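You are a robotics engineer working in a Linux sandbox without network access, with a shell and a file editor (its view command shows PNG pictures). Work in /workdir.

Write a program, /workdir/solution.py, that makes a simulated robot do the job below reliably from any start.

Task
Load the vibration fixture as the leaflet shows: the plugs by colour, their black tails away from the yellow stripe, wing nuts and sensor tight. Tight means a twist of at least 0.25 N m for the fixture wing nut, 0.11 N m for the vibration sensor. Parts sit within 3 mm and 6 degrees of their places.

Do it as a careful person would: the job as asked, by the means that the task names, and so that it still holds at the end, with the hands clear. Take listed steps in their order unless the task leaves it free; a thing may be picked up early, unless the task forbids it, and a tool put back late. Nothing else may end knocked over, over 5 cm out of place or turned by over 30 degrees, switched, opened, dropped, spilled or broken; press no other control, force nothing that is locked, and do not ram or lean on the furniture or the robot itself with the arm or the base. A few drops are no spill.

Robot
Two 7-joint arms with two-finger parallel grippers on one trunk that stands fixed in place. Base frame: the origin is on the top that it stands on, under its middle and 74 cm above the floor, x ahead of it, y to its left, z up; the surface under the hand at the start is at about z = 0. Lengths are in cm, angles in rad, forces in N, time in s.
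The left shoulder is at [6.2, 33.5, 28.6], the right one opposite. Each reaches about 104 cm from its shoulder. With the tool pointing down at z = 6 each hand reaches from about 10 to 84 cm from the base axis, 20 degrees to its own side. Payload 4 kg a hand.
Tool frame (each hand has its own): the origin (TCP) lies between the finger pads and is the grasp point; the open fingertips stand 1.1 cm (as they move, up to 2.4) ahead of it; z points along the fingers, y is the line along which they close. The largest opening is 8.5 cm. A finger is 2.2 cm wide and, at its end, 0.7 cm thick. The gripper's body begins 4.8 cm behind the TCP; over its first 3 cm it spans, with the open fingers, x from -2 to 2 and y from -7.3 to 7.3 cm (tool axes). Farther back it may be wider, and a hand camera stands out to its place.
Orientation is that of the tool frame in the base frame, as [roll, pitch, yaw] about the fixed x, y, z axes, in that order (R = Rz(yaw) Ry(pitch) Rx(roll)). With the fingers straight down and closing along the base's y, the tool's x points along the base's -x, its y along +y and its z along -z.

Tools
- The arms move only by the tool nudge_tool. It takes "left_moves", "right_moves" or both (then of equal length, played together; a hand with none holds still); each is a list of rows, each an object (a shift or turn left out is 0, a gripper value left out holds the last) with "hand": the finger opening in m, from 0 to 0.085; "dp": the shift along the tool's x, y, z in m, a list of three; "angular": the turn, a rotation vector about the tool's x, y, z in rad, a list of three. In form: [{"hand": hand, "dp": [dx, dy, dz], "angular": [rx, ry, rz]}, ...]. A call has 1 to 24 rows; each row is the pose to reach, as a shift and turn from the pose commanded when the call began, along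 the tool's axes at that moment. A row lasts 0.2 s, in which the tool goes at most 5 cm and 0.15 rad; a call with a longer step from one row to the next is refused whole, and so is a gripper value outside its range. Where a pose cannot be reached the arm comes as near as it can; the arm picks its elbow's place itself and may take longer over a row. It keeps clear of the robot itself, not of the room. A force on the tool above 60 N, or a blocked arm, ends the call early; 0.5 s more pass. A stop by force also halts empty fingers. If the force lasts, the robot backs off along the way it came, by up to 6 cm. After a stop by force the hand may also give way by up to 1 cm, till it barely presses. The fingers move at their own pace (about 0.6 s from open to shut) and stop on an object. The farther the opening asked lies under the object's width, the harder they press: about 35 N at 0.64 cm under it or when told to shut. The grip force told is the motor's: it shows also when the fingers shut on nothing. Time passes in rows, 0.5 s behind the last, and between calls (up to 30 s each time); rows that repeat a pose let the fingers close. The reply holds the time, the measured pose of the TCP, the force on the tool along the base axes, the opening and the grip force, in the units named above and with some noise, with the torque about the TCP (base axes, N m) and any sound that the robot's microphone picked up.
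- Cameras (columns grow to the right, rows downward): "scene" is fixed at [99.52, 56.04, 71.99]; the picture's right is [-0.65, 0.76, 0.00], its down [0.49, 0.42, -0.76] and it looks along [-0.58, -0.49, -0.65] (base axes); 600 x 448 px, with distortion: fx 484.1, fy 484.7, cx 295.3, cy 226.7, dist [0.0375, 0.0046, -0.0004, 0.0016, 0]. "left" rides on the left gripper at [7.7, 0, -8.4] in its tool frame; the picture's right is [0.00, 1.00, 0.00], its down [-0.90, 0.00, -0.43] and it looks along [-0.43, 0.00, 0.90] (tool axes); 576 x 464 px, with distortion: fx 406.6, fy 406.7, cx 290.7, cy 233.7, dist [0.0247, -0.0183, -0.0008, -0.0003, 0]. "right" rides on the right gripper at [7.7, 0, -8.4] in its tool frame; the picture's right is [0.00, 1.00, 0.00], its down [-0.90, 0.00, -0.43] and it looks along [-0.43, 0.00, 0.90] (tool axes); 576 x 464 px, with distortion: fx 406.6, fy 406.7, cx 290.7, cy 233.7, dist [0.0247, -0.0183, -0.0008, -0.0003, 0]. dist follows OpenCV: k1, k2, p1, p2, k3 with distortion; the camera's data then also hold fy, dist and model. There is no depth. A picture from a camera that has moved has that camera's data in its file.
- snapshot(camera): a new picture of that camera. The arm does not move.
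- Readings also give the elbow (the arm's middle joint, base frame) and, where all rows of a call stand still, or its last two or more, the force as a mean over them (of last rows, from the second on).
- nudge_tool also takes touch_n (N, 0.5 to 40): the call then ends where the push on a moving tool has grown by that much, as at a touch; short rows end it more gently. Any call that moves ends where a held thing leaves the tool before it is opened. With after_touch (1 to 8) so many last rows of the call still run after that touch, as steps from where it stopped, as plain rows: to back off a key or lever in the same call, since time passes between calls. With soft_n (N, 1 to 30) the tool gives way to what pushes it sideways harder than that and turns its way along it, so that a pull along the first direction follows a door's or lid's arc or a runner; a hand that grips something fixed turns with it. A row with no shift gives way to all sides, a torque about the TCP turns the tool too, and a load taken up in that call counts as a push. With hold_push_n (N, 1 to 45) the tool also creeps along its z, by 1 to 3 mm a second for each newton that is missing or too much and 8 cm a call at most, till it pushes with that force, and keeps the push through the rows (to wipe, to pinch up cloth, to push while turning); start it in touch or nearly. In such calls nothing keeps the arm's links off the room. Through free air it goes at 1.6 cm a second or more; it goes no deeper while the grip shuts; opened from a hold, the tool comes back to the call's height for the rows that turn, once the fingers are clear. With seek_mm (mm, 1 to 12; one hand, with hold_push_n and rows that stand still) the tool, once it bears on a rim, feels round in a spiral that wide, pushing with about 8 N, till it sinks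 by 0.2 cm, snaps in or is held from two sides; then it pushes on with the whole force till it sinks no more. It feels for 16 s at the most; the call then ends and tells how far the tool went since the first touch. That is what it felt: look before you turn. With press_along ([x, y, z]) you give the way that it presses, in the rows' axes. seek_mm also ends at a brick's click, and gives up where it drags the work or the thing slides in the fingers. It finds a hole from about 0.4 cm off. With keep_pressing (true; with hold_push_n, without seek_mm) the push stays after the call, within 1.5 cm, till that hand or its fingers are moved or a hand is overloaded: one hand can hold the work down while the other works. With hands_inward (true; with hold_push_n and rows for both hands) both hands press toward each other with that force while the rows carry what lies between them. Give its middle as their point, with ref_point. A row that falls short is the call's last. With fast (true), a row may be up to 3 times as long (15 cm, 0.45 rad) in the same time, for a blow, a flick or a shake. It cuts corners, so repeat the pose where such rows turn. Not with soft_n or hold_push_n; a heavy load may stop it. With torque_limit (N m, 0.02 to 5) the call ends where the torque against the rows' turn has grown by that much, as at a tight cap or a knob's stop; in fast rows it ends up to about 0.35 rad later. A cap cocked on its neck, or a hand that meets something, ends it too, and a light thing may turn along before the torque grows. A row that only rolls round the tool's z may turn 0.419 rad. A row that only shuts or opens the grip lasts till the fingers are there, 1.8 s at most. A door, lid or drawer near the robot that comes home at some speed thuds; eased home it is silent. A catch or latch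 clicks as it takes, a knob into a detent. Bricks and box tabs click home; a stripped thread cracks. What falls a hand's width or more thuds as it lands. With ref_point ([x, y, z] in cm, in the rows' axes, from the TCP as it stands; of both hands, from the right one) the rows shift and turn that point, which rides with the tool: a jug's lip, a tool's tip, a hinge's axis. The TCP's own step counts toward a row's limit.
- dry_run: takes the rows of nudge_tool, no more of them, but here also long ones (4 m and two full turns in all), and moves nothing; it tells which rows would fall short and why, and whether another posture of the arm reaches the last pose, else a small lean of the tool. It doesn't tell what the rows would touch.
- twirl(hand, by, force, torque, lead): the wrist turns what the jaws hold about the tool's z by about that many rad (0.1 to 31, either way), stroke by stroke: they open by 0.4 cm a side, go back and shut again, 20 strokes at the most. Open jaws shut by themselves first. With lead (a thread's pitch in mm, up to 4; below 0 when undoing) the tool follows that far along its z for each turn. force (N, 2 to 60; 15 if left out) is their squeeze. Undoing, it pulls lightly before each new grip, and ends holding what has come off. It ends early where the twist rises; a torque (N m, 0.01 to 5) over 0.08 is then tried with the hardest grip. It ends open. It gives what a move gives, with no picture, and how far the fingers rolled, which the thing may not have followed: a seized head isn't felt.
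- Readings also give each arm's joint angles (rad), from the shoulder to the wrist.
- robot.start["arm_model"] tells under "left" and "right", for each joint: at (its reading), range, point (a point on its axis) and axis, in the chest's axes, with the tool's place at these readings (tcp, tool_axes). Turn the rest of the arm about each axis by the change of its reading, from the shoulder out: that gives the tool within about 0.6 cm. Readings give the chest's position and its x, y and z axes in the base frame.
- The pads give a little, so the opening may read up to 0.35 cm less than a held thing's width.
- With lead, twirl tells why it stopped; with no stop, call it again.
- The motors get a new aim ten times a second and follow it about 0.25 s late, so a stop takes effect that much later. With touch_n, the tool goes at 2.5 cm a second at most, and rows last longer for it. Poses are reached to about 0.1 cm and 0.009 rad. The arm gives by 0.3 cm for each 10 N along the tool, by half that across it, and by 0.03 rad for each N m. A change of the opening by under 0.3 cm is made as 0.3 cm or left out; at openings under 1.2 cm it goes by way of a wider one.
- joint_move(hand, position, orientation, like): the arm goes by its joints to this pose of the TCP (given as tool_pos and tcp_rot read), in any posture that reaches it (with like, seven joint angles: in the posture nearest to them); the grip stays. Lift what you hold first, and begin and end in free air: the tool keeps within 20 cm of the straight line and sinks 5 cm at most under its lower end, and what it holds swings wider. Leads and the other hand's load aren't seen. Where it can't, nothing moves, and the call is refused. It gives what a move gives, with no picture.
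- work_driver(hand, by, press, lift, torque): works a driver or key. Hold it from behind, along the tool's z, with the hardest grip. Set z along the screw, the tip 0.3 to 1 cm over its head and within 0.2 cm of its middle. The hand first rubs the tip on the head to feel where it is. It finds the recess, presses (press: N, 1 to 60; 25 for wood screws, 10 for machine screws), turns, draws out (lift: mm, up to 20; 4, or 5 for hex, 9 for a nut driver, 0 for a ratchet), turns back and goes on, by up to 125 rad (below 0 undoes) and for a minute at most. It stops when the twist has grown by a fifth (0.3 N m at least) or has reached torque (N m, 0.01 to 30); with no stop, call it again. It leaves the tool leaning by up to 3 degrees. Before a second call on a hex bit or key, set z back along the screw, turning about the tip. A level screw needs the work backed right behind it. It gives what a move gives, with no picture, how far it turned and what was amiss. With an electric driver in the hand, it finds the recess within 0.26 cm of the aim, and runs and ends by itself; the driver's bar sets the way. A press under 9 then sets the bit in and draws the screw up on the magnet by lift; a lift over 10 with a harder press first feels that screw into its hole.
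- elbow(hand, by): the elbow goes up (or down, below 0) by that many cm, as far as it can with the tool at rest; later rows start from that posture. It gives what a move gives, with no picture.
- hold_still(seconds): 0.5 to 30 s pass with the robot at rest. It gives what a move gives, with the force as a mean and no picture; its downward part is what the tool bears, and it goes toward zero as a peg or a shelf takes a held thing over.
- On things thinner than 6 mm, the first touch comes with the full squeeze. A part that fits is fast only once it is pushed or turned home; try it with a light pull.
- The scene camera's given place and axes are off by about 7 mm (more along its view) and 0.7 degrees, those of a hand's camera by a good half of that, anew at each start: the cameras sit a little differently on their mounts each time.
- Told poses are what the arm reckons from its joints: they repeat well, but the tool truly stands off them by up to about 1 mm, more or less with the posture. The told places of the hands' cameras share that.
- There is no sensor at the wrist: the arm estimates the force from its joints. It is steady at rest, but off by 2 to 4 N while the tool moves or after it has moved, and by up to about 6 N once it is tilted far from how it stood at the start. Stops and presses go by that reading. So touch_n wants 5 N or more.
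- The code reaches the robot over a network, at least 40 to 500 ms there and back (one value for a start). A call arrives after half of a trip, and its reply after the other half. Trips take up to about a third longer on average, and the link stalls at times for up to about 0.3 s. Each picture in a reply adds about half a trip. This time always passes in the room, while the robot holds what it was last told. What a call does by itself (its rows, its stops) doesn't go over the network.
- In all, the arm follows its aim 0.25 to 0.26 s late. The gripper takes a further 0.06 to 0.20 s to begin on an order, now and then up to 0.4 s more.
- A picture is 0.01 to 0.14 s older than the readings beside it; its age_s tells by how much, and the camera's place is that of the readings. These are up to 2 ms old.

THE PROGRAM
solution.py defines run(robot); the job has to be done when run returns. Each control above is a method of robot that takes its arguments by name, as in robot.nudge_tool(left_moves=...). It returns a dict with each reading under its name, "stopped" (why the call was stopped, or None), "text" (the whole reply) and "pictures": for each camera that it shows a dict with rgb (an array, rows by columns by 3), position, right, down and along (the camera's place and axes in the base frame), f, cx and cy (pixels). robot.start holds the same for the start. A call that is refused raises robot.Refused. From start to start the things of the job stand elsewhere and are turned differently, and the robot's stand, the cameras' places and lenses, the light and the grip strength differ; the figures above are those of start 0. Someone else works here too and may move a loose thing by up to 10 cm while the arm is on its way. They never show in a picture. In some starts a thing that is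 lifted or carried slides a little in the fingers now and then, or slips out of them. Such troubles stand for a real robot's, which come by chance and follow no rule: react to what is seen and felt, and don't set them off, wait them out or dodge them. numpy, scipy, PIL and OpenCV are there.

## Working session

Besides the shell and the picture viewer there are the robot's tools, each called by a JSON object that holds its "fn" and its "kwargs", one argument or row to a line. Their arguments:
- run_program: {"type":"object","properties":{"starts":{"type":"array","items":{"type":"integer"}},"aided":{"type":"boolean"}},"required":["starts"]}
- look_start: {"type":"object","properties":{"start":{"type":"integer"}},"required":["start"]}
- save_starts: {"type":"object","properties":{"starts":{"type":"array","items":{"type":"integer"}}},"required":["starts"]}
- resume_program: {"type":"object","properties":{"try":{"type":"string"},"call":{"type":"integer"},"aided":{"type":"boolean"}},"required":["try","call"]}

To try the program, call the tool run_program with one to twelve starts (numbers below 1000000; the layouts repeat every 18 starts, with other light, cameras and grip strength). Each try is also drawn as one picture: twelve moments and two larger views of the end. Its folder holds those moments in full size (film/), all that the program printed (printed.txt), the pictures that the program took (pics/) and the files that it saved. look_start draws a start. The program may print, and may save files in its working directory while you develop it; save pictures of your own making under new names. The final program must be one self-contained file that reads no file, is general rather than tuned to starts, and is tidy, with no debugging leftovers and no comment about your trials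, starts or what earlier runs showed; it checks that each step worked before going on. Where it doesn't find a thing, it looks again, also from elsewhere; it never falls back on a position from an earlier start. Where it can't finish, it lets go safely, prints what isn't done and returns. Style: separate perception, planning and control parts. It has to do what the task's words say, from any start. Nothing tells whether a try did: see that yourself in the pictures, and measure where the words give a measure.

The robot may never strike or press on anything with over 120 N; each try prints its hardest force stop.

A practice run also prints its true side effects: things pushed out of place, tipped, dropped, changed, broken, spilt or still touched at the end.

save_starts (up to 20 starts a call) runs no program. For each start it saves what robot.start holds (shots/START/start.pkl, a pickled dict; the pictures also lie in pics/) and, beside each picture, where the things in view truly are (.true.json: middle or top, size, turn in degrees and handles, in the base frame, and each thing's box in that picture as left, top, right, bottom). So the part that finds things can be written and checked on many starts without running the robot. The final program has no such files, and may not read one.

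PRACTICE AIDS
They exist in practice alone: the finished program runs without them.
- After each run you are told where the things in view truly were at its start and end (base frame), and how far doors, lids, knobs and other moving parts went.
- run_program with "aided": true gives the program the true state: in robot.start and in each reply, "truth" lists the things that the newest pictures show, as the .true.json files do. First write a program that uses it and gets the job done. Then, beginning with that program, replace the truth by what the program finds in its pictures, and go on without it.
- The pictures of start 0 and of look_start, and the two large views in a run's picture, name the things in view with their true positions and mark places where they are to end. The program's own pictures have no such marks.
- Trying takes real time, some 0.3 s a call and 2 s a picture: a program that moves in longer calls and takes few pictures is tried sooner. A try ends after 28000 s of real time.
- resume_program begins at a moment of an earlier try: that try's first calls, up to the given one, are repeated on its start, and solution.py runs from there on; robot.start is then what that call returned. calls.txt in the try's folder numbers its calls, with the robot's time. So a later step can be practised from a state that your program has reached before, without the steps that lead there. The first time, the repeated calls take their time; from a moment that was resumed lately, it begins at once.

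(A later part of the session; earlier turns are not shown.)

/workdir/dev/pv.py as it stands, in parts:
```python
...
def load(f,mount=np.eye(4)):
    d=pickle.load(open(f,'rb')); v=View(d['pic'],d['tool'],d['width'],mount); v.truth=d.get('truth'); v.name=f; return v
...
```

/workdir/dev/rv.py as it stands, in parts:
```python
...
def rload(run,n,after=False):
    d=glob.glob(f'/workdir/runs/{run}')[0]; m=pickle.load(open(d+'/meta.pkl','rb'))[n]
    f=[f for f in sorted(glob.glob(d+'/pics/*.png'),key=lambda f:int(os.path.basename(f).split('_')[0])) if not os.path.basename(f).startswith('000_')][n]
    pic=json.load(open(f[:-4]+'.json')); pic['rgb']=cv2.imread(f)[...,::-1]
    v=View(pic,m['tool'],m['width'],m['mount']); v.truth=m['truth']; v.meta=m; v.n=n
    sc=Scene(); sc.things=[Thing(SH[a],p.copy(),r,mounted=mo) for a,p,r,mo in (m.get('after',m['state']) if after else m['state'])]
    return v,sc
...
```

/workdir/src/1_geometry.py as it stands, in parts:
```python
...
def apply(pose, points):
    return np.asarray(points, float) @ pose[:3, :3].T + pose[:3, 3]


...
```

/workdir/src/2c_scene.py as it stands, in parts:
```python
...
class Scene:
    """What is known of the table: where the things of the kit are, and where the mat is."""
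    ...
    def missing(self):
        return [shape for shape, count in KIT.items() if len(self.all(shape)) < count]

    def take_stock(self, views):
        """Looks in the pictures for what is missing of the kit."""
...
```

```bash
cd /workdir && cat src/5_job.py dev/harness.py build.sh dev/plan2.py dev/lg.sh; ls runs | tail -40
```

```text
# ======================================================================================
# The job
# ======================================================================================

# As the leaflet shows them: with the yellow stripe in front, from left to right.
PLUG_ROWS = (('blue', 'orange', 'grey'), ('grey', 'blue', 'orange'))


@dataclass(eq=False)
class Task:
    """One part to mount: its seat is given in the frame of the part that carries it, in all equivalent turns."""
    name: str
    shape: Shape
    carrier: object  # the task whose part carries this one; None for the base
    seat: np.ndarray
    turns: int
    part: Thing = None


def leaflet_steps():
    """The leaflet's steps in their order, each a list of tasks that may be done in any order."""
    steps = []
    for layer, (level, colours) in enumerate(zip(('lower', 'upper'), PLUG_ROWS)):
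        saddle = Task(f'{level} saddle', SADDLE, None, shift(z=PLATE + layer * SLEEVE), 2)
        steps += [[saddle], [
            Task(f'{level} {colour} plug', PLUGS[colour], saddle,
                 shift(slot * POCKET_PITCH, 0, SADDLE_FLOOR + PLUG_WIDTH / 2) @ about_z(PI / 2), 1)
            for slot, colour in enumerate(colours, -1)]]
    bar = Task('clamp bar', BAR, None, shift(z=PLATE + 2 * SLEEVE), 2)
    nuts = [Task(f'{side} wing nut', NUT, None, shift(x, 0, bar.seat[2, 3] + BAR_THICKNESS), 12)
            for side, x in (('left', -STUD_X), ('right', STUD_X))]
    return steps + [[bar], nuts, [Task('vibration sensor', SENSOR, bar, shift(z=BAR_THICKNESS), 12)]]


class Job(Worker):
    """Works through the leaflet, checking each part before going on to the next."""

    def __init__(self, robot):
        super().__init__(robot)
        self.steps = leaflet_steps()
        self.current = self.inspected = None

    def undone(self):
        return [task for step in self.steps for task in step if task.part is None]

    def seats(self, task):
        carrier = task.carrier.part if task.carrier else self.scene.base
        return [carrier.pose @ task.seat @ about_z(2 * PI * k / task.turns) for k in range(task.turns)]

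    def loose(self, task):
        return [thing for thing in self.scene.all(task.shape) if not thing.mounted]

    def do_all(self):
        self.clear_away()
        self.get_bearings()
        for step in self.steps:
            self.do_step(step)

    def do_step(self, step):
        for _ in range(30 * len(step)):
            for task in step:
                self.count_if_seated(task)
            tasks = [task for task in step if task.part is None]
            if not tasks:
                return
            task, transfer = self.next_transfer(tasks)
            arm, self.current = transfer.arm, transfer.thing
            try:
                if self.inspected == (arm, transfer.thing):
                    self.inspected = None
                    self.carry_out(task, transfer)
                else:
                    self.travel(arm, self.planner.outlook(transfer), transfer.grip.opening)
                    self.inspected = (arm, transfer.thing) if self.inspect(arm, transfer.thing) else None
            except (Trouble, self.robot.Refused) as trouble:
                print(f'Trying again: {trouble}.')
                transfer.thing.failed_grips.append(transfer.grip.name)
        raise Trouble(f'the {tasks[0].name} could not be mounted')

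    def count_if_seated(self, task):
        """Counts a task as done once a loose part has been seen to lie on its seat."""
        if task.part is None and task.shape not in THREADS:
            for thing, (number, seat) in itertools.product(self.loose(task), enumerate(self.seats(task))):
                distance, angle = apart(seat, thing.pose)
                if distance < 0.22 and angle < 0.07:
                    thing.pose = levelled(thing.pose @ about_z(PI * number), seat[2, 3])
                    thing.mounted, task.part = True, thing

    def on_stud(self, task, thing):
        """Whether a thing is a nut or sensor that was seen to sit upright on the task's stud."""
        x, y, z = place_of(inverse(self.seats(task)[0]) @ thing.pose)
        return (thing.shape in THREADS and np.hypot(x, y) < 0.3 and -0.5 < z < THREADS[thing.shape].stud - 0.2
                and thing.pose[2, 2] > 0.97)

    def next_transfer(self, tasks):
        """The next move: first for a part that sits on its stud, then for the one last handled, then for any."""
        ways = []
        for task in tasks:
            for thing in filter(lambda thing: self.on_stud(task, thing), self.loose(task)):
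                thing.pose = levelled(frame(place_of(self.seats(task)[0]), thing.pose[:3, :3]), thing.pose[2, 3])
                ways.append((task, [thing], [thing.pose]))
        ways += [(task, [self.current], self.seats(task)) for task in tasks if self.current in self.loose(task)]
        ways += [(task, self.loose(task), self.seats(task)) for task in tasks]
        for task, things, seats in ways:
            transfers = list(filter(None, (self.planner.plan(thing, seats) for thing in things)))
            if transfers:
                return task, min(transfers, key=lambda transfer: transfer.cost)
        raise Trouble(f'no way was found to take a {tasks[0].shape.name} to its seat')

    def carry_out(self, task, transfer):
        """Does one transfer; a part that won't go on is put back, and one that gets away is looked for."""
        arm, thing, in_place = transfer.arm, transfer.thing, transfer.in_place
        origin = Thing(thing.shape, thing.pose, thing.rest)
        try:
            if not self.pick(transfer):
                thing.failed_grips.append(transfer.grip.name)
            elif transfer.outcome:
                return self.put_down(transfer)
            elif self.mount(task, transfer, in_place):
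                return None
        except Slipped as slip:
            print(f'Looking for it: {slip}.')
            arm.release(transfer.grip.opening + 0.6)
        except (Trouble, self.robot.Refused):
            if arm.load is not None and not self.put_back(transfer, origin):
                self.search(arm, thing, self.seats(task)[:1])
            raise
        return self.search(arm, thing, self.seats(task)[:1])

    def put_back(self, transfer, origin):
        """Returns the held part to the mat where it lay, else lets it go; tells whether it got back."""
        with suppress(Trouble, Slipped, self.robot.Refused):
            if origin.on_mat:
                self.put_down(Transfer(transfer.thing, transfer.arm, transfer.grip, origin.pose, 0.0, origin))
                return True
        self.let_go(transfer.arm)
        return False

    def mount(self, task, transfer, in_place):
        """Mounts the held part and lets go; tells whether it is tight, or is seen where it was left."""
        arm, thing = transfer.arm, transfer.thing
        seat = self.seats(task)[0] if in_place else self.bring_on(task, transfer)
        tight = thing.shape in THREADS and self.screw_down(arm, seat, transfer.stroke)
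        arm.release(transfer.grip.opening)
        arm.move(raised(arm.aim, 7))
        view, thing.pose = arm.look(), seat
        self.scene.track_fixture(view)
        if task.carrier:
            self.scene.track_part(view, task.carrier.part)
        thing.pose = min(self.seats(task), key=lambda pose: apart(pose, seat)[1])
        if tight:
            self.scene.track_turn(view, thing)
            thing.mounted, task.part = True, thing
        elif thing.shape not in THREADS and self.scene.track_part(view, thing):
            self.count_if_seated(task)
        return thing.mounted

    def bring_on(self, task, transfer):
        """Puts the held part on its seat or stud, trying beside the measured place if need be; returns the seat."""
        arm, shape = transfer.arm, transfer.thing.shape
        number = np.argmin([apart(seat, transfer.goal)[1] for seat in self.seats(task)])
        skill = self.start_on if shape in THREADS else self.slide_on if shape in BEAMS else self.lay_in
        for offset in trial_offsets(shape):
            view = self.sight(transfer, lambda: self.seats(task)[number])
            if task.carrier:
                self.scene.track_part(view, task.carrier.part)
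            seat = self.seats(task)[number]
            if skill(arm, seat @ offset):
                return seat
            arm.move(raised(seat, transfer.lead) @ inverse(arm.holds), stride=1.0)
        raise Trouble(f'the {task.name} did not go onto its seat')


def run(robot):
    job = Job(robot)
    try:
        job.do_all()
    except (Trouble, robot.Refused) as trouble:
        print(f'Stopped: {trouble}. Not done: {", ".join(task.name for task in job.undone())}.')
    with suppress(Trouble, robot.Refused):
        job.park()


# ---- development harness ----
import pickle, time, traceback, functools
_log = open('log.txt', 'w'); _depth = [0]; _meta = []; _job = [None]; _truth = [None]; _sim = [0]
_open = [False]
def P(*a):
    print('\n' * _open[0] + '  ' * _depth[0] + ' '.join(map(str, a)), file=_log, flush=True, end='' if a[0] == '.' else '\n'); _open[0] = a[0] == '.'
def _r(x, n=2): return np.round(np.asarray(x, float), n).tolist()
def _s(x):
    if isinstance(x, Thing): return f'<{x.shape.name} {x.rest} {_r(x.middle)} yaw {np.degrees(yaw_of(x.floor)):.1f} t{np.degrees(np.arccos(min(x.floor[2, 2], 1))):.0f} s{x.score:.2f}/{x.support:.2f}>'
    if isinstance(x, Transfer): return f'<T {x.arm.side} {_s(x.thing)} grip {_r(x.grip.name)} to {_r(place_of(x.goal), 1)} {x.outcome.rest if x.outcome else "seat"} st{x.stroke:.1f} c{x.cost:.1f}>'
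    if isinstance(x, Arm): return x.side
    if isinstance(x, Thread): return ''
    if isinstance(x, Task): return x.name
    if isinstance(x, View): return f'v{x.n}'
    if isinstance(x, np.ndarray): return str(_r(place_of(x)) if x.shape == (4, 4) else _r(x))
    if isinstance(x, (list, tuple)): return '[' + ','.join(map(_s, x[:9])) + ']'
    if isinstance(x, float): return f'{x:.2f}'
    if isinstance(x, dict) or callable(x): return '..'
    return str(x)[:90]
def _truth_of(t):
    T = [u for u in _truth[0] or [] if t.shape.name.split()[-1] in u['name'] and t.shape.name.split()[0] in u['name']]
    if not T: return ''
    u = min(T, key=lambda u: np.linalg.norm(np.array(u['centre']) - t.middle)); return f"TRUE {u['centre']} yaw {u['yaw']} tilt {u['tilt']} z {u['foot_top_z']}"
def _trace(cls, name, brief=False):
    f = getattr(cls, name)
    @functools.wraps(f)
    def g(self, *a, **k):
        if not brief: P(name, *map(_s, a))
        before = [(x, x.pose.copy()) for x in a if isinstance(x, Thing)] or ([(self.base, self.base.pose.copy())] if name == 'track_fixture' else [])
        _depth[0] += 1; t = time.process_time()
        try: r = f(self, *a, **k)
        except Exception as e:
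            P('!!', type(e).__name__, e); raise
        finally: _depth[0] -= 1
        more = ''.join(f' d{_r(place_of(inverse(p) @ x.pose))} r{_r(np.degrees(rotation_vector(inverse(p) @ x.pose)), 1)} sup{x.support:.2f} {_truth_of(x)}' for x, p in before if cls is Scene)
        if brief: P(name, *map(_s, a), '->', _s(r), more, f'cpu{time.process_time() - t:.1f}')
        elif r is not None: P('=>', name, _s(r))
        if cls is Scene and _meta: _meta[-1]['after'] = _state()
        return r
    setattr(cls, name, g)
def _state(): return [(t.shape.name, t.pose.copy(), t.rest, t.mounted) for t in _job[0].scene.things]
for n in 'survey calibrate search inspect pick put_down let_go work_free withdraw sight slide_on lay_in start_on screw_down proves_tight'.split():
    if hasattr(Worker, n): _trace(Worker, n)
for n in ('mount', 'put_back'): _trace(Job, n)
_trace(Job, 'next_transfer', True)
for n in 'take_stock sharpen recognise relocate track_fixture track_part track_held track_turn'.split(): _trace(Scene, n, True)
_accept = Arm.accept
def _accept2(self, reply, goal, trust=0.0):
    self.reply = reply; p = self.pose
    print(' e', _r(place_of(p) - place_of(goal)), _r(rotation_vector(p @ inverse(goal)) * 1000, 0), file=_log, flush=True); _open[0] = False
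    return _accept(self, reply, goal, trust)
Arm.accept = _accept2
_look = Arm.look
def _look2(self):
    v = _look(self); v.n = len(_meta)
    _meta.append(dict(side=self.side, tool=v.tool, width=v.opening, mount=self.mount, state=_state(), truth=_truth[0], time=_sim[0], holds=self.holds))
    pickle.dump(_meta, open('meta.pkl', 'wb')); return v
Arm.look = _look2
DROP = 0.0
_rng = np.random.default_rng(); _fuse = [None, None, 0]
def _drop_now(n, k):
    """practice only: open the fingers at a random moment of a carry"""
    arm = next((a for a in _job[0].arms if a.load is not None), None) if _job[0] and hasattr(_job[0], 'arms') else None
    if arm is None: _fuse[0] = None; return False
    if _fuse[0] is None:
        _fuse[:] = [arm, _rng.integers(6, 26) if _rng.random() < DROP else 1e9, 0]
    rows = k.get(arm.side + '_moves')
    if not rows: return False
    weight = min(1.0, 10 / len(rows)); left = (_fuse[1] - _fuse[2]) / weight; _fuse[2] += len(rows) * weight
    if left >= len(rows): return False
    i = max(int(left), 0); rows[i]['hand'] = min(arm.width + 1.0, 8.5) / 100; del rows[i + 2:]; k.pop('touch_n', None); _fuse[1] = 1e9
    if len(rows) < i + 2: rows.append(dict(rows[-1]))
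    return True
class _Robot:
    def __init__(s, r): s._r = r; s.start = r.start; s.Refused = r.Refused
    def __getattr__(s, n):
        def call(**k):
            drop = _drop_now(n, k)
            r = getattr(s._r, n)(**k)
            if drop: r = dict(r, stopped='INJECTED: the held thing left the tool')
            _truth[0] = r.get('truth', _truth[0]); _sim[0] = r.get('time_s', _sim[0])
            h = k.get('hand') or ('left' if 'left_moves' in k else 'right' if 'right_moves' in k else None)
            if h:
                rows = k.get(h + '_moves', []); st = (r['stopped'] or '').replace('stopped in ', '').split(';')[0].replace('the force on the tool changed by as much as was asked', 'TOUCH')[:60]
                opts = {a: b for a, b in k.items() if a not in ('left_moves', 'right_moves', 'hand', 'position', 'orientation', 'like')}
                snd = [l for l in r['text'].split('\n') if 'sound' in l.lower() or 'heard' in l.lower()]
                P('.', r['time_s'], n[:5], h[0], len(rows), *([f"h{rows[0]['hand'] * 100:.1f}"] if rows and 'hand' in rows[0] else []), opts or '', r[h + '_tool_pos'], 'w', r[h + '_width'], 'F', r[h + '_wrist_force'], 'Mz', r[h + '_moment'][2], 'q', _r(r[h + '_joint angles'][2::2], 1), st, *snd)
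            return r
        return call
_run = run
_init = Job.__init__
def _init2(self, robot): _job[0] = self; _init(self, robot)
Job.__init__ = _init2
def run(robot):
    t = time.time()
    try: _run(_Robot(robot))
    except Exception:
        P(traceback.format_exc()); print(traceback.format_exc()[-600:])
    pickle.dump(_meta, open('meta.pkl', 'wb'))
    P('END sim', _sim[0], 'real', round(time.time() - t), 'cpu', round(time.process_time()), 'undone', [t.name for t in _job[0].undone()])
#!/bin/bash
cd /workdir
python - "$1" <<'P'
import glob,sys
text='\n\n\n'.join(open(f).read().strip('\n') for f in sorted(glob.glob('src/*.py')))+'\n'
if sys.argv[1]!='final': text+=open('dev/harness.py').read()
compile(text,'solution.py','exec'); open('solution.py','w').write(text); print(text.count('\n'),'lines')
P
__name__='x'
exec(open('/workdir/dev/plan1.py').read())
for k in map(int,sys.argv[1:]):
    r=fake(k); j=Job(r); T=true_things(truth_of(k)); sc=j.scene; sc.things=T; t0=time.time()
    rng=np.random.default_rng(k)
    P=sc.ground.points; lf=sc.all(LEAFLET)[0]
    m=(P[...,0]>3)&(P[...,0]<88)&(P[...,1]<40)&(P[...,1]>(-58 if abs(lf.middle[0])>55 and k in(11,14,15) else -38)); loc=apply(inverse(lf.pose),P)
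    sc.ground.mat[:]=m&~((abs(loc[...,0])<24)&(loc[...,1]>0))
    for a in j.arms: a.aim=j.rest_pose(a)
    line=f'{k}:'
    for step in j.steps:
        j.current=None
        for n in range(12):
            tasks=[t for t in step if t.part is None]
            if not tasks: break
            try: task,tr=j.next_transfer(tasks)
            except Trouble as e: line+=f' FAIL({tasks[0].name})'; t=[t for t in sc.all(tasks[0].shape) if not t.mounted][0]; t.pose=j.seats(tasks[0])[0]; t.mounted=True; tasks[0].part=t; continue
            j.current=th=tr.thing
            for a in j.arms: a.aim=j.rest_pose(a)
            tr.arm.aim=raised(tr.place,8)
            line+=f" {task.name.split()[-1][:3]}{tr.arm.side[0].upper()}{'' if not tr.outcome else '>'+tr.outcome.rest[:2]}{'q'*(0<tr.stroke<3)}:{tr.cost:.0f}"
            if tr.outcome: th.pose,th.rest=tr.outcome.pose,tr.outcome.rest
            else: th.pose=j.seats(task)[0] if th.shape is SADDLE else tr.goal; th.mounted=True; task.part=th
    print(line,f'{time.time()-t0:.0f}s',flush=True)
#!/bin/bash
# compact log
for d in "$@"; do echo "== $d"; grep -v "^ *\. " /workdir/runs/$d/log.txt | sed -E 's/^( *)(pick|mount [a-z ]+|sight|put_down|inspect [a-z]+) <.*/\1\2/; s/ cpu[0-9.]+$//; s/ level / /g; s/ z \[[^]]*\]//' | grep -vE "^ *(=> (sight|inspect True|pick True|survey)|sight$|pick$|inspect|calibrate|survey|sharpen)" | cut -c1-${W:-210}; done
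017_start2
017_start7
017_start9
018_start2
018_start3
018_start7
019_start2
019_start3
019_start7
020_start0
020_start1
020_start11
020_start12
020_start14
020_start15
020_start16
020_start2
020_start3
020_start4
020_start5
020_start9
021_start0
023_start0
023_start14
023_start8
024_start0
024_start14
024_start3
024_start8
025_start0
025_start14
025_start3
025_start8
026_start0
026_start11
026_start14
026_start3
026_start4
026_start8
z.png
```

```bash
cd /workdir && (timeout 560 python dev/plan2.py 0 4 7 8 > /tmp/p1.txt 2>&1 & timeout 560 python dev/plan2.py 11 13 14 15 > /tmp/p2.txt 2>&1; wait); cat /tmp/p1.txt /tmp/p2.txt; cat dev/rv.py; cat dev/loc.py; cat dev/plan1.py
```

```text
0: sadL:2 pluR:2 pluR:2 pluL:2 sadL:1 pluL:4 pluL>le:6 pluL:1 pluL:2 barR:2 nutL>up:3 nutL:2 nutR>up:4 nutL:2 senL>up:3 senL:2 14s
4: sadL:2 pluR:2 pluR:2 pluR:2 sadR>le:6 sadL:1 pluL:2 pluL:2 pluL:2 barL:2 nutR>up:5 nutL:2 nutL>le:8 nutL>up:3 nutR:3 senL>le:6 senL>up:3 senL:2 14s
7: sadL:2 pluR:2 pluL:2 pluR:2 sadL:1 pluR>le:8 pluL:2 pluL:2 pluR:3 barR:3 nutL>up:3 nutR:2 nutL>up:8 nutR:2 senL>le:7 senR>up:5 senL:2 13s
8: sadL:2 pluL:2 pluR:2 pluR:2 sadL:1 pluL:3 pluR:2 pluR:2 barR:3 nutL>up:3 nutL:3 nutL>up:3 nutL:2 senL>up:3 senL:2 7s
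11: sadL:3 pluL:2 pluL:3 pluR:4 sadR:3 pluR:3 pluR:3 pluL>le:6 pluL:2 barL:3 nutL:2 nutR>up:3 nutL:2 senR>up:5 senL:2 11s
13: sadL>le:7 sadL:2 pluR:2 pluL:2 pluL:2 sadL>le:7 sadL:1 pluR:2 pluL:2 pluL:3 barR:2 nutL>up:3 nutL:2 nutL>up:3 nutL:2 senL>le:6 senL>up:3 senL:2 11s
14: sadR:2 pluL:2 pluL:2 pluR:3 sadR:1 pluL:4 pluR:4 pluL:3 barR:2 nutL:2 nutR>up:4 nutL:2 senL>le:6 senL>up:3 senL:2 9s
15: sadR:2 pluR:3 pluR:2 pluL:2 sadL>le:5 sadR:1 pluL:2 pluL:2 pluL:2 barR:3 nutR>up:4 nutR:2 nutR>up:4 nutR:2 senL>up:3 senL:2 9s
exec(open('/workdir/dev/pv.py').read())
import json
SH={s.name:s for s in KIT}
def rload(run,n,after=False):
    d=glob.glob(f'/workdir/runs/{run}')[0]; m=pickle.load(open(d+'/meta.pkl','rb'))[n]
    f=[f for f in sorted(glob.glob(d+'/pics/*.png'),key=lambda f:int(os.path.basename(f).split('_')[0])) if not os.path.basename(f).startswith('000_')][n]
    pic=json.load(open(f[:-4]+'.json')); pic['rgb']=cv2.imread(f)[...,::-1]
    v=View(pic,m['tool'],m['width'],m['mount']); v.truth=m['truth']; v.meta=m; v.n=n
    sc=Scene(); sc.things=[Thing(SH[a],p.copy(),r,mounted=mo) for a,p,r,mo in (m.get('after',m['state']) if after else m['state'])]
    return v,sc
def show(items,nc=2,scl=1.4,box=None):
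    ims=[]
    for it in items:
        run,n=it.split(':'); v,sc=rload(run,int(n),True)
        T=[t for t in sc.things if t.shape is not LEAFLET and shown(v,t)>0.05]
        im=overlay(v,T,sc.things,sc=scl,box=box and (apply(v.tool,(0,0,box[0])),box[1])); cv2.putText(im,it,(3,14),0,.5,(0,255,255),1); ims.append(im)
    sheet(ims,nc)
if __name__=='__main__' and sys.argv[0].endswith('rv.py'):
    a=sys.argv[1:]; box=None
    if a[2].startswith('b'): box=tuple(map(int,a.pop(2)[1:].split(',')))
    show(a[2:],int(a[0]),float(a[1]),box)
exec(open('/workdir/dev/rv.py').read().split("if __name__")[0])
def truth_str(v,name):
    return [(u['centre'],u['yaw'],u['tilt']) for u in v.truth or [] if name.split()[-1] in u['name'] and name.split()[0] in u['name']]
def loc(run,ns,name,centre,drop=None,radius=15):
    L=[rload(run,n) for n in ns]; V=[l[0] for l in L]; sc=L[-1][1]; S=SH[name]
    known=[t for t in sc.things if not (t.shape is S and np.linalg.norm(t.middle-centre)<(drop or 0))]
    t0=time.process_time(); C=[Clues(v,known) for v in V]; t1=time.process_time()
    a=find_on_mat(C,S,np.array(centre),radius,S.rests,2); t2=time.process_time(); b=find_anyhow(C,S,np.array(centre),radius); t3=time.process_time()
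    print(run,ns,name,f'cpu {t1-t0:.1f} {t2-t1:.1f} {t3-t2:.1f}',truth_str(V[-1],name))
    for tag,F,k in (('mat',a,1),('any',b,3)):
        for t in sorted(F,key=lambda t:-t.score)[:k]: print('  ',tag,t.rest,np.round(t.middle,2),f'yaw {np.degrees(yaw_of(t.floor)):.0f} tilt {np.degrees(np.arccos(min(1,t.floor[2,2]))):.0f} fz {t.floor[2,3]:.2f} s {t.score:.2f} sup {t.support:.2f}')
    best=max(a+b,key=lambda t:t.score)
    return V,C,best,known
exec(open('/workdir/dev/pv.py').read())
class R: pass
def fake(k):
    r=R(); r.start=pickle.load(open(f'/workdir/shots/{k}/start.pkl','rb')); return r
import json
def truth_of(k):
    T={}
    for f in glob.glob(f'/workdir/shots/{k}/pics/*.true.json'):
        d=json.load(open(f)); d=d if isinstance(d,list) else d.get('things',d)
        for t in d: T[t['name'],tuple(t['centre'])]=t
    return list(T.values())
if __name__=='__main__':
    print(open(glob.glob('/workdir/shots/0/pics/*.true.json')[0]).read()[:300])
    for k in range(18): print(k,len(true_things(truth_of(k))),end='; ')
```

```bash
cd /workdir && cat dev/pv.py | head -40; cat > dev/stock.py <<'E'
exec(open('/workdir/dev/rv.py').read().split("if __name__")[0])
for run in sys.argv[1:]:
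    meta=pickle.load(open(f'/workdir/runs/{run}/meta.pkl','rb'))
    n=next(i for i,m in enumerate(meta) if m['state'])
    V=[rload(run,i)[0] for i in range(n)]
    sc=Scene(); t0=time.process_time(); sc.take_stock(V)
    old=meta[n]['state']
    line=f'{run} n{n} cpu{time.process_time()-t0:.0f} missing {[s.name for s in sc.missing()]} '
    for t in sc.things:
        d=min([np.linalg.norm(apply(p,t.shape.middle)-t.middle) for a,p,r,m in old if a==t.shape.name] or [99])
        line+=f' {t.shape.name[:5]} {t.score:.2f}/{d:.1f}'
    print(line,flush=True)
E
(timeout 560 python dev/stock.py 026_start0 026_start11 026_start14 > /tmp/p1.txt 2>&1 & timeout 560 python dev/stock.py 026_start3 026_start4 026_start8 > /tmp/p2.txt 2>&1; wait); cat /tmp/p1.txt /tmp/p2.txt
```

```text
import sys,glob,pickle,time,os
os.environ['OMP_NUM_THREADS']='1'; os.environ['OPENBLAS_NUM_THREADS']='1'
for f in sorted(glob.glob('/workdir/src/*.py')): exec(compile(open(f).read(),f,'exec'))
np.set_printoptions(precision=3,suppress=True,linewidth=200)
def load(f,mount=np.eye(4)):
    d=pickle.load(open(f,'rb')); v=View(d['pic'],d['tool'],d['width'],mount); v.truth=d.get('truth'); v.name=f; return v
def true_thing(t):
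    n=t['name']; P=shift(t['centre'][0],t['centre'][1],0)@about_z(np.radians(t['yaw']))
    if n=='fixture base': return Thing(BASE,P)
    if n=='plug saddle': return Thing(SADDLE,P)
    if n=='clamp bar': return Thing(BAR,P)
    if 'field plug' in n: s=PLUGS[n.split()[0]]; return Thing(s,P@about_z(PI/2)@s.rests['level'])
    if n=='fixture wing nut':
        r='level' if t['tilt']>45 else 'upright'; return Thing(NUT,P@NUT.rests[r],r)
    if n=='vibration sensor': return Thing(SENSOR,P@about_z(PI/2)@SENSOR.rests['level'])
    if n=='leaflet': return Thing(LEAFLET,P@shift(y=-9.65))
def true_things(T): return [x for x in map(true_thing,T) if x]
def overlay(v,things,others=(),sc=2,box=None,edges=True):
    im=cv2.resize(np.clip(v.rgb[...,::-1],0,255).astype(np.uint8),None,fx=sc,fy=sc,interpolation=cv2.INTER_CUBIC)
    cs,_=cv2.findContours(cv2.resize((~v.usable).astype(np.uint8),None,fx=sc,fy=sc),cv2.RETR_LIST,cv2.CHAIN_APPROX_NONE); cv2.drawContours(im,cs,-1,(255,255,0),1)
    for t in things:
        p,n,e,w=match_edges(v,t,others,2.5)
        if not len(p): continue
        u=v.project(apply(t.pose,p)); m=e-(u*n).sum(1)
        for a,k,ww in zip((u+.5)*sc-.5,m,w): cv2.circle(im,tuple(np.round(a*16).astype(int).tolist()),16,(255,0,255) if abs(k)<1 and ww>.1 else (0,0,255),-1,cv2.LINE_AA,4)
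    if box is not None:
        c=(v.project(box[0][None])[0]*sc).astype(int); r=box[1]; im=cv2.copyMakeBorder(im,r,r,r,r,0); c=np.clip(c,0,[im.shape[1]-2*r,im.shape[0]-2*r]); im=im[c[1]:c[1]+2*r,c[0]:c[0]+2*r]
    return im
def sheet(ims,nc,out='/workdir/pics/m.png'):
    H=max(i.shape[0] for i in ims);W=max(i.shape[1] for i in ims); a=[cv2.copyMakeBorder(i,0,H-i.shape[0],0,W-i.shape[1],0) for i in ims]
    while len(a)%nc: a.append(a[0]*0)
    cv2.imwrite(out,np.vstack([np.hstack(a[i:i+nc]) for i in range(0,len(a),nc)]))
def motion(x): return frame(x[:3])@turn(x[3:6])
026_start0 n9 cpu66 missing []  base 0.80/0.0 leafl 0.89/0.0 saddl 0.97/0.0 saddl 0.96/0.0 clamp 0.68/0.0 blue  0.82/0.6 blue  0.78/0.0 orang 0.75/0.0 orang 0.75/0.0 grey  0.83/0.0 grey  0.80/0.0 senso 0.86/0.3 wing  0.94/0.0 wing  0.92/0.0
026_start11 n9 cpu67 missing []  base 0.91/0.0 leafl 0.90/0.0 saddl 0.98/0.0 saddl 0.98/0.0 clamp 0.63/0.0 blue  0.80/0.0 blue  0.78/0.0 orang 0.76/0.0 orang 0.73/0.0 grey  0.86/0.0 grey  0.83/0.0 senso 0.92/0.0 wing  0.92/0.0 wing  0.81/0.0
026_start14 n9 cpu68 missing []  base 0.91/0.0 leafl 0.94/0.0 saddl 0.99/0.0 saddl 0.96/0.0 clamp 0.84/0.0 blue  0.81/0.0 blue  0.81/0.0 orang 0.82/0.0 orang 0.79/0.0 grey  0.85/0.0 grey  0.81/0.0 senso 0.90/0.0 wing  0.96/0.0 wing  0.76/0.0
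026_start3 n9 cpu67 missing []  base 0.69/0.0 leafl 0.89/0.0 saddl 0.96/0.0 saddl 0.95/0.0 clamp 0.83/0.0 blue  0.79/1.3 blue  0.78/0.0 orang 0.78/0.0 orang 0.71/0.4 grey  0.86/0.0 grey  0.79/0.0 senso 0.88/0.0 wing  0.96/0.0 wing  0.94/0.0
026_start4 n9 cpu69 missing []  base 0.92/0.0 leafl 0.90/0.0 saddl 0.96/0.0 saddl 0.92/0.0 clamp 0.77/0.0 blue  0.82/0.2 blue  0.79/0.0 orang 0.76/0.0 orang 0.76/0.0 grey  0.89/0.0 grey  0.88/0.0 senso 0.92/0.9 wing  0.94/0.0 wing  0.92/0.0
026_start8 n9 cpu68 missing []  base 0.81/0.1 leafl 0.86/0.0 saddl 0.96/0.0 saddl 0.88/0.0 clamp 0.73/0.0 blue  0.82/0.0 blue  0.78/0.0 orang 0.78/0.0 orang 0.77/0.0 grey  0.86/0.0 grey  0.85/0.0 senso 0.95/0.0 wing  0.95/0.0 wing  0.95/0.0
```

```bash
cd /workdir && ./build.sh dev
```

```text
2198 lines
```

{"fn": "run_program", "kwargs": {
  "starts": [1,2,5,7,13,15],
  "aided": true
}}

```text
start 1: the program ran to its end; ended at 103 s after 37 calls; force stops 0; side effects: none; picture: runs/027_start1/film.png
truly, at the start (base frame, cm): fixture base middle [50.3, 19.0, 5.7], turned -64.0 degrees; plug saddle middle [75.6, 19.4, 1.8], turned 6.0 degrees; blue field plug middle [37.4, 5.3, 1.4], turned -179.0 degrees; orange field plug middle [33.2, 16.6, 1.4], turned 133.0 degrees; grey field plug middle [18.2, 19.0, 1.4], turned 141.0 degrees; plug saddle middle [79.1, 6.7, 1.8], turned 175.0 degrees; grey field plug middle [28.2, 4.2, 1.4], turned -179.0 degrees; blue field plug middle [14.5, 5.8, 1.4], turned -133.0 degrees; orange field plug middle [38.7, -8.9, 1.4], turned -141.0 degrees; clamp bar middle [81.4, -5.1, 1.0], turned 170.0 degrees; fixture wing nut middle [65.0, 11.6, 0.9], turned -15.0 degrees; fixture wing nut middle [58.8, -8.2, 0.9], turned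 -126.0 degrees; vibration sensor middle [48.8, 3.0, 0.9], turned 31.0 degrees; leaflet middle [51.3, -25.8, 13.3], turned 176.0 degrees
truly, at the end (base frame, cm): fixture base middle [50.3, 19.0, 5.7], turned -64.0 degrees; plug saddle middle [75.6, 19.4, 1.8], turned 6.0 degrees; blue field plug middle [37.4, 5.3, 1.4], turned -179.0 degrees; orange field plug middle [33.2, 16.6, 1.4], turned 133.0 degrees; grey field plug middle [18.2, 19.0, 1.4], turned 141.0 degrees; plug saddle middle [79.1, 6.7, 1.8], turned 175.0 degrees; grey field plug middle [28.2, 4.2, 1.4], turned -179.0 degrees; blue field plug middle [14.5, 5.8, 1.4], turned -133.0 degrees; orange field plug middle [38.7, -8.9, 1.4], turned -141.0 degrees; clamp bar middle [81.4, -5.1, 1.0], turned 170.0 degrees; fixture wing nut middle [65.0, 11.6, 0.9], turned -15.0 degrees; fixture wing nut middle [58.8, -8.2, 0.9], turned -126.0 degrees; vibration sensor middle [48.8, 3.0, 0.9], turned 31.0 degrees; patch chart middle [47.0, -50.1, 13.3], turned 0.0 degrees
Stopped: the right camera could not be calibrated on the fixture base. Not done: lower saddle, lower blue plug, lower orange plug, lower grey plug, upper saddle, upper grey plug, upper blue plug, upper orange plug, clamp bar, left wing nut, right wing nut, vibration sensor.

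start 2: the program ran to its end; ended at 1163 s after 602 calls; force stops 0; side effects: none; picture: runs/027_start2/film.png
truly, at the start (base frame, cm): fixture base middle [52.9, 8.2, 5.7], turned -107.0 degrees; plug saddle middle [76.0, 12.7, 1.8], turned -175.0 degrees; blue field plug middle [32.2, 9.9, 1.4], turned -20.0 degrees; orange field plug middle [20.6, 2.1, 1.4], turned 157.0 degrees; grey field plug middle [23.2, 20.5, 1.4], turned 12.0 degrees; plug saddle middle [77.3, 0.9, 1.8], turned -175.0 degrees; grey field plug middle [27.5, -2.4, 1.4], turned -180.0 degrees; blue field plug middle [10.8, -10.8, 1.4], turned -23.0 degrees; orange field plug middle [40.3, -10.2, 1.4], turned 159.0 degrees; clamp bar middle [74.2, -9.1, 1.0], turned 3.0 degrees; fixture wing nut middle [58.3, -10.4, 0.9], turned 133.0 degrees; fixture wing nut middle [47.2, -12.2, 0.9], turned -25.0 degrees; vibration sensor middle [36.1, -1.2, 0.9], turned 24.0 degrees; leaflet middle [49.9, -27.1, 13.3], turned 180.0 degrees; patch chart middle [42.0, -50.1, 13.3], turned 0.0 degrees
truly, at the end (base frame, cm): fixture base middle [52.9, 8.2, 5.7], turned -107.0 degrees; plug saddle middle [52.8, 8.2, 3.2], turned 73.0 degrees; blue field plug middle [55.3, 12.2, 3.6], turned -107.0 degrees; orange field plug middle [52.8, 3.5, 7.2], turned -107.0 degrees; grey field plug middle [55.4, 12.2, 7.2], turned -107.0 degrees; plug saddle middle [52.9, 8.2, 6.8], turned 73.0 degrees; grey field plug middle [52.8, 3.4, 3.6], turned -107.0 degrees; blue field plug middle [54.1, 7.8, 7.2], turned -108.0 degrees; orange field plug middle [54.0, 7.9, 3.6], turned -107.0 degrees; clamp bar middle [52.9, 8.3, 9.6], turned 73.0 degrees; fixture wing nut middle [55.5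, 16.6, 10.9], turned 20.0 degrees; fixture wing nut middle [50.4, -0.2, 10.9], turned -147.0 degrees; vibration sensor middle [52.9, 8.3, 11.4], turned -107.0 degrees; patch chart middle [42.0, -50.1, 13.3], turned 0.0 degrees
Looking for it: the saddle slipped out of the fingers.
Looking for it: the sensor slipped out of the fingers.

start 5: the program ran to its end; ended at 98 s after 34 calls; force stops 0; side effects: none; picture: runs/027_start5/film.png
truly, at the start (base frame, cm): fixture base middle [51.6, 19.5, 5.7], turned 114.0 degrees; plug saddle middle [78.2, 13.2, 1.8], turned -37.0 degrees; blue field plug middle [34.0, 13.0, 1.4], turned 68.0 degrees; orange field plug middle [23.9, 4.9, 1.4], turned 99.0 degrees; grey field plug middle [20.0, 22.1, 1.4], turned -61.0 degrees; plug saddle middle [72.0, 1.3, 1.8], turned 180.0 degrees; grey field plug middle [24.6, -9.1, 1.4], turned 176.0 degrees; blue field plug middle [11.9, -8.9, 1.4], turned -118.0 degrees; orange field plug middle [30.2, -10.1, 1.4], turned -165.0 degrees; clamp bar middle [79.1, -8.3, 1.0], turned -159.0 degrees; fixture wing nut middle [55.0, -0.5, 0.9], turned -23.0 degrees; fixture wing nut middle [61.0, -10.5, 0.9], turned 125.0 degrees; vibration sensor middle [40.4, -1.6, 0.9], turned 59.0 degrees; leaflet middle [46.8, -27.2, 13.3], turned -179.0 degrees
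truly, at the end (base frame, cm): fixture base middle [51.6, 19.5, 5.7], turned 114.0 degrees; plug saddle middle [78.2, 13.2, 1.8], turned -37.0 degrees; blue field plug middle [34.0, 13.0, 1.4], turned 68.0 degrees; orange field plug middle [23.9, 4.9, 1.4], turned 99.0 degrees; grey field plug middle [20.0, 22.1, 1.4], turned -61.0 degrees; plug saddle middle [72.0, 1.3, 1.8], turned 180.0 degrees; grey field plug middle [24.6, -9.1, 1.4], turned 176.0 degrees; blue field plug middle [11.9, -8.9, 1.4], turned -118.0 degrees; orange field plug middle [30.2, -10.1, 1.4], turned -165.0 degrees; clamp bar middle [79.1, -8.3, 1.0], turned -159.0 degrees; fixture wing nut middle [55.0, -0.5, 0.9], turned -23.0 degrees; fixture wing nut middle [61.0, -10.5, 0.9], turned 125.0 degrees; vibration sensor middle [40.4, -1.6, 0.9], turned 59.0 degrees; patch chart middle [42.0, -50.1, 13.3], turned 0.0 degrees
Stopped: the right camera could not be calibrated on the fixture base. Not done: lower saddle, lower blue plug, lower orange plug, lower grey plug, upper saddle, upper grey plug, upper blue plug, upper orange plug, clamp bar, left wing nut, right wing nut, vibration sensor.

start 7: the program ran to its end; ended at 1219 s after 632 calls; force stops 0; side effects: none; picture: runs/027_start7/film.png
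truly, at the start (base frame, cm): fixture base middle [45.6, 2.0, 5.7], turned -176.0 degrees; plug saddle middle [56.9, 16.3, 1.8], turned -11.0 degrees; blue field plug middle [38.9, 18.2, 1.4], turned 152.0 degrees; orange field plug middle [29.7, 6.1, 1.4], turned -20.0 degrees; grey field plug middle [9.4, 0.2, 1.4], turned -179.0 degrees; plug saddle middle [71.8, 4.7, 1.8], turned -175.0 degrees; grey field plug middle [23.1, 3.3, 1.4], turned 173.0 degrees; blue field plug middle [16.6, -18.5, 1.4], turned 144.0 degrees; orange field plug middle [19.8, -9.2, 1.4], turned -99.0 degrees; clamp bar middle [77.0, -6.3, 1.0], turned 172.0 degrees; fixture wing nut middle [59.8, -4.0, 0.9], turned -78.0 degrees; fixture wing nut middle [36.4, -9.3, 0.9], turned -26.0 degrees; vibration sensor middle [29.8, -4.7, 0.9], turned 142.0 degrees; leaflet middle [48.9, -27.3, 13.3], turned 179.0 degrees; patch chart middle [42.0, -50.1, 13.3], turned 0.0 degrees
truly, at the end (base frame, cm): fixture base middle [45.6, 2.1, 5.7], turned -177.0 degrees; plug saddle middle [45.6, 2.1, 3.2], turned 3.0 degrees; blue field plug middle [50.3, 1.1, 3.6], turned -177.0 degrees; orange field plug middle [41.1, 0.6, 7.2], turned -176.0 degrees; grey field plug middle [50.2, 1.0, 7.2], turned -176.0 degrees; plug saddle middle [45.5, 2.0, 6.8], turned -176.0 degrees; grey field plug middle [41.1, 0.6, 3.6], turned -177.0 degrees; blue field plug middle [45.6, 0.8, 7.2], turned -177.0 degrees; orange field plug middle [45.7, 0.9, 3.6], turned -177.0 degrees; clamp bar middle [45.6, 2.1, 9.6], turned -176.0 degrees; fixture wing nut middle [36.8, 1.6, 10.9], turned -174.0 degrees; fixture wing nut middle [54.4, 2.6, 10.9], turned 74.0 degrees; vibration sensor middle [45.6, 2.1,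 11.4], turned -146.0 degrees; patch chart middle [42.0, -50.1, 13.3], turned 0.0 degrees
Looking for it: the wing nut slipped out of the fingers.
Looking for it: the wing nut slipped out of the fingers.

start 13: the program ran to its end; ended at 1377 s after 770 calls; force stops 0; side effects: none; picture: runs/027_start13/film.png
truly, at the start (base frame, cm): fixture base middle [49.7, 18.5, 5.7], turned 14.0 degrees; plug saddle middle [78.8, 19.5, 1.8], turned 88.0 degrees; blue field plug middle [31.1, 19.1, 1.4], turned -5.0 degrees; orange field plug middle [24.6, 7.3, 1.4], turned 177.0 degrees; grey field plug middle [10.8, 7.1, 1.4], turned -102.0 degrees; plug saddle middle [85.1, 2.9, 1.8], turned -173.0 degrees; grey field plug middle [36.0, -2.0, 1.4], turned 6.0 degrees; blue field plug middle [10.7, -3.1, 1.4], turned -97.0 degrees; orange field plug middle [29.2, -5.9, 1.4], turned -157.0 degrees; clamp bar middle [68.8, -9.2, 1.0], turned -19.0 degrees; fixture wing nut middle [43.0, 4.6, 0.9], turned -170.0 degrees; fixture wing nut middle [43.4, -2.3, 0.9], turned 94.0 degrees; vibration sensor middle [48.7, -10.5, 0.9], turned 171.0 degrees; leaflet middle [52.3, -27.4, 13.3], turned -179.0 degrees; patch chart middle [42.0, -50.1, 13.3], turned 0.0 degrees
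truly, at the end (base frame, cm): fixture base middle [49.7, 18.5, 5.7], turned 14.0 degrees; plug saddle middle [49.8, 18.4, 6.8], turned 14.0 degrees; blue field plug middle [45.0, 18.4, 3.6], turned 14.0 degrees; orange field plug middle [54.0, 20.7, 7.2], turned 15.0 degrees; grey field plug middle [45.0, 18.4, 7.2], turned 16.0 degrees; plug saddle middle [49.7, 18.4, 3.2], turned 14.0 degrees; grey field plug middle [53.9, 20.7, 3.6], turned 16.0 degrees; blue field plug middle [49.5, 19.6, 7.2], turned 16.0 degrees; orange field plug middle [49.5, 19.6, 3.6], turned 14.0 degrees; clamp bar middle [49.8, 18.4, 9.6], turned 15.0 degrees; fixture wing nut middle [58.2, 20.7, 10.9], turned -175.0 degrees; fixture wing nut middle [41.2, 16.3, 10.9], turned 10.0 degrees; vibration sensor middle [53.0, 3.0, 1.6], turned 120.0 degrees; patch chart middle [42.0, -50.1, 13.3], turned 0.0 degrees
Looking for it: the grey plug slipped out of the fingers.
Looking for it: the saddle slipped out of the fingers.
Trying again: the wing nut is not seen in the fingers.
Trying again: the sensor is not seen in the fingers.
Trying again: the sensor is not seen in the fingers.
Trying again: the sensor is not seen in the fingers.
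Trying again: the sensor is not seen in the fingers.
Trying again: the sensor is not seen in the fingers.
Trying again: the sensor is not seen in the fingers.
Trying again: the sensor is not seen in the fingers.
Looking for it: the sensor slipped out of the fingers.
Trying again: the sensor is not seen in the fingers.
Looking for it: the sensor slipped out of the fingers.
Trying again: the sensor is not seen in the fingers.
Stopped: the vibration sensor could not be mounted. Not done: vibration sensor.

start 15: the program ran to its end; ended at 981 s after 550 calls; force stops 0; side effects: none; picture: runs/027_start15/film.png
truly, at the start (base frame, cm): fixture base middle [20.9, 3.6, 5.7], turned -27.0 degrees; plug saddle middle [19.5, 23.0, 1.8], turned 0.0 degrees; blue field plug middle [17.3, -19.4, 1.4], turned 150.0 degrees; orange field plug middle [27.6, -19.0, 1.4], turned -89.0 degrees; grey field plug middle [25.7, -32.5, 1.4], turned 140.0 degrees; plug saddle middle [26.5, 35.6, 1.8], turned 171.0 degrees; grey field plug middle [38.0, -24.5, 1.4], turned -106.0 degrees; blue field plug middle [49.1, -26.8, 1.4], turned -61.0 degrees; orange field plug middle [41.2, -11.6, 1.4], turned -95.0 degrees; clamp bar middle [42.2, 29.1, 1.0], turned -102.0 degrees; fixture wing nut middle [46.3, 6.9, 0.9], turned 82.0 degrees; fixture wing nut middle [36.3, 14.7, 0.9], turned 71.0 degrees; vibration sensor middle [40.0, -5.8, 0.9], turned -24.0 degrees; leaflet middle [61.9, 3.0, 13.3], turned -90.0 degrees
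truly, at the end (base frame, cm): fixture base middle [20.9, 3.6, 5.7], turned -28.0 degrees; plug saddle middle [21.0, 3.6, 3.2], turned -27.0 degrees; blue field plug middle [21.5, 4.6, 7.2], turned -28.0 degrees; orange field plug middle [25.6, 2.4, 7.2], turned -27.0 degrees; grey field plug middle [17.4, 6.7, 7.2], turned -28.0 degrees; plug saddle middle [20.9, 3.5, 6.8], turned -28.0 degrees; grey field plug middle [25.7, 2.6, 3.6], turned -27.0 degrees; blue field plug middle [17.4, 6.8, 3.6], turned -27.0 degrees; orange field plug middle [21.5, 4.7, 3.6], turned -27.0 degrees; clamp bar middle [20.9, 3.5, 9.6], turned 152.0 degrees; fixture wing nut middle [13.1, 7.6, 10.9], turned -65.0 degrees; fixture wing nut middle [28.7, -0.5, 10.9], turned -62.0 degrees; vibration sensor middle [20.9, 3.5, 11.4], turned 2.0 degrees; unpolished connector middle [30.9, 57.5, 4.4], turned -90.0 degrees; unpolished connector middle [26.1, 57.5, 4.4], turned -90.0 degrees; connector holder middle [28.5, 62.0, 1.3], turned -90.0 degrees
Looking for it: the sensor slipped out of the fingers.
```

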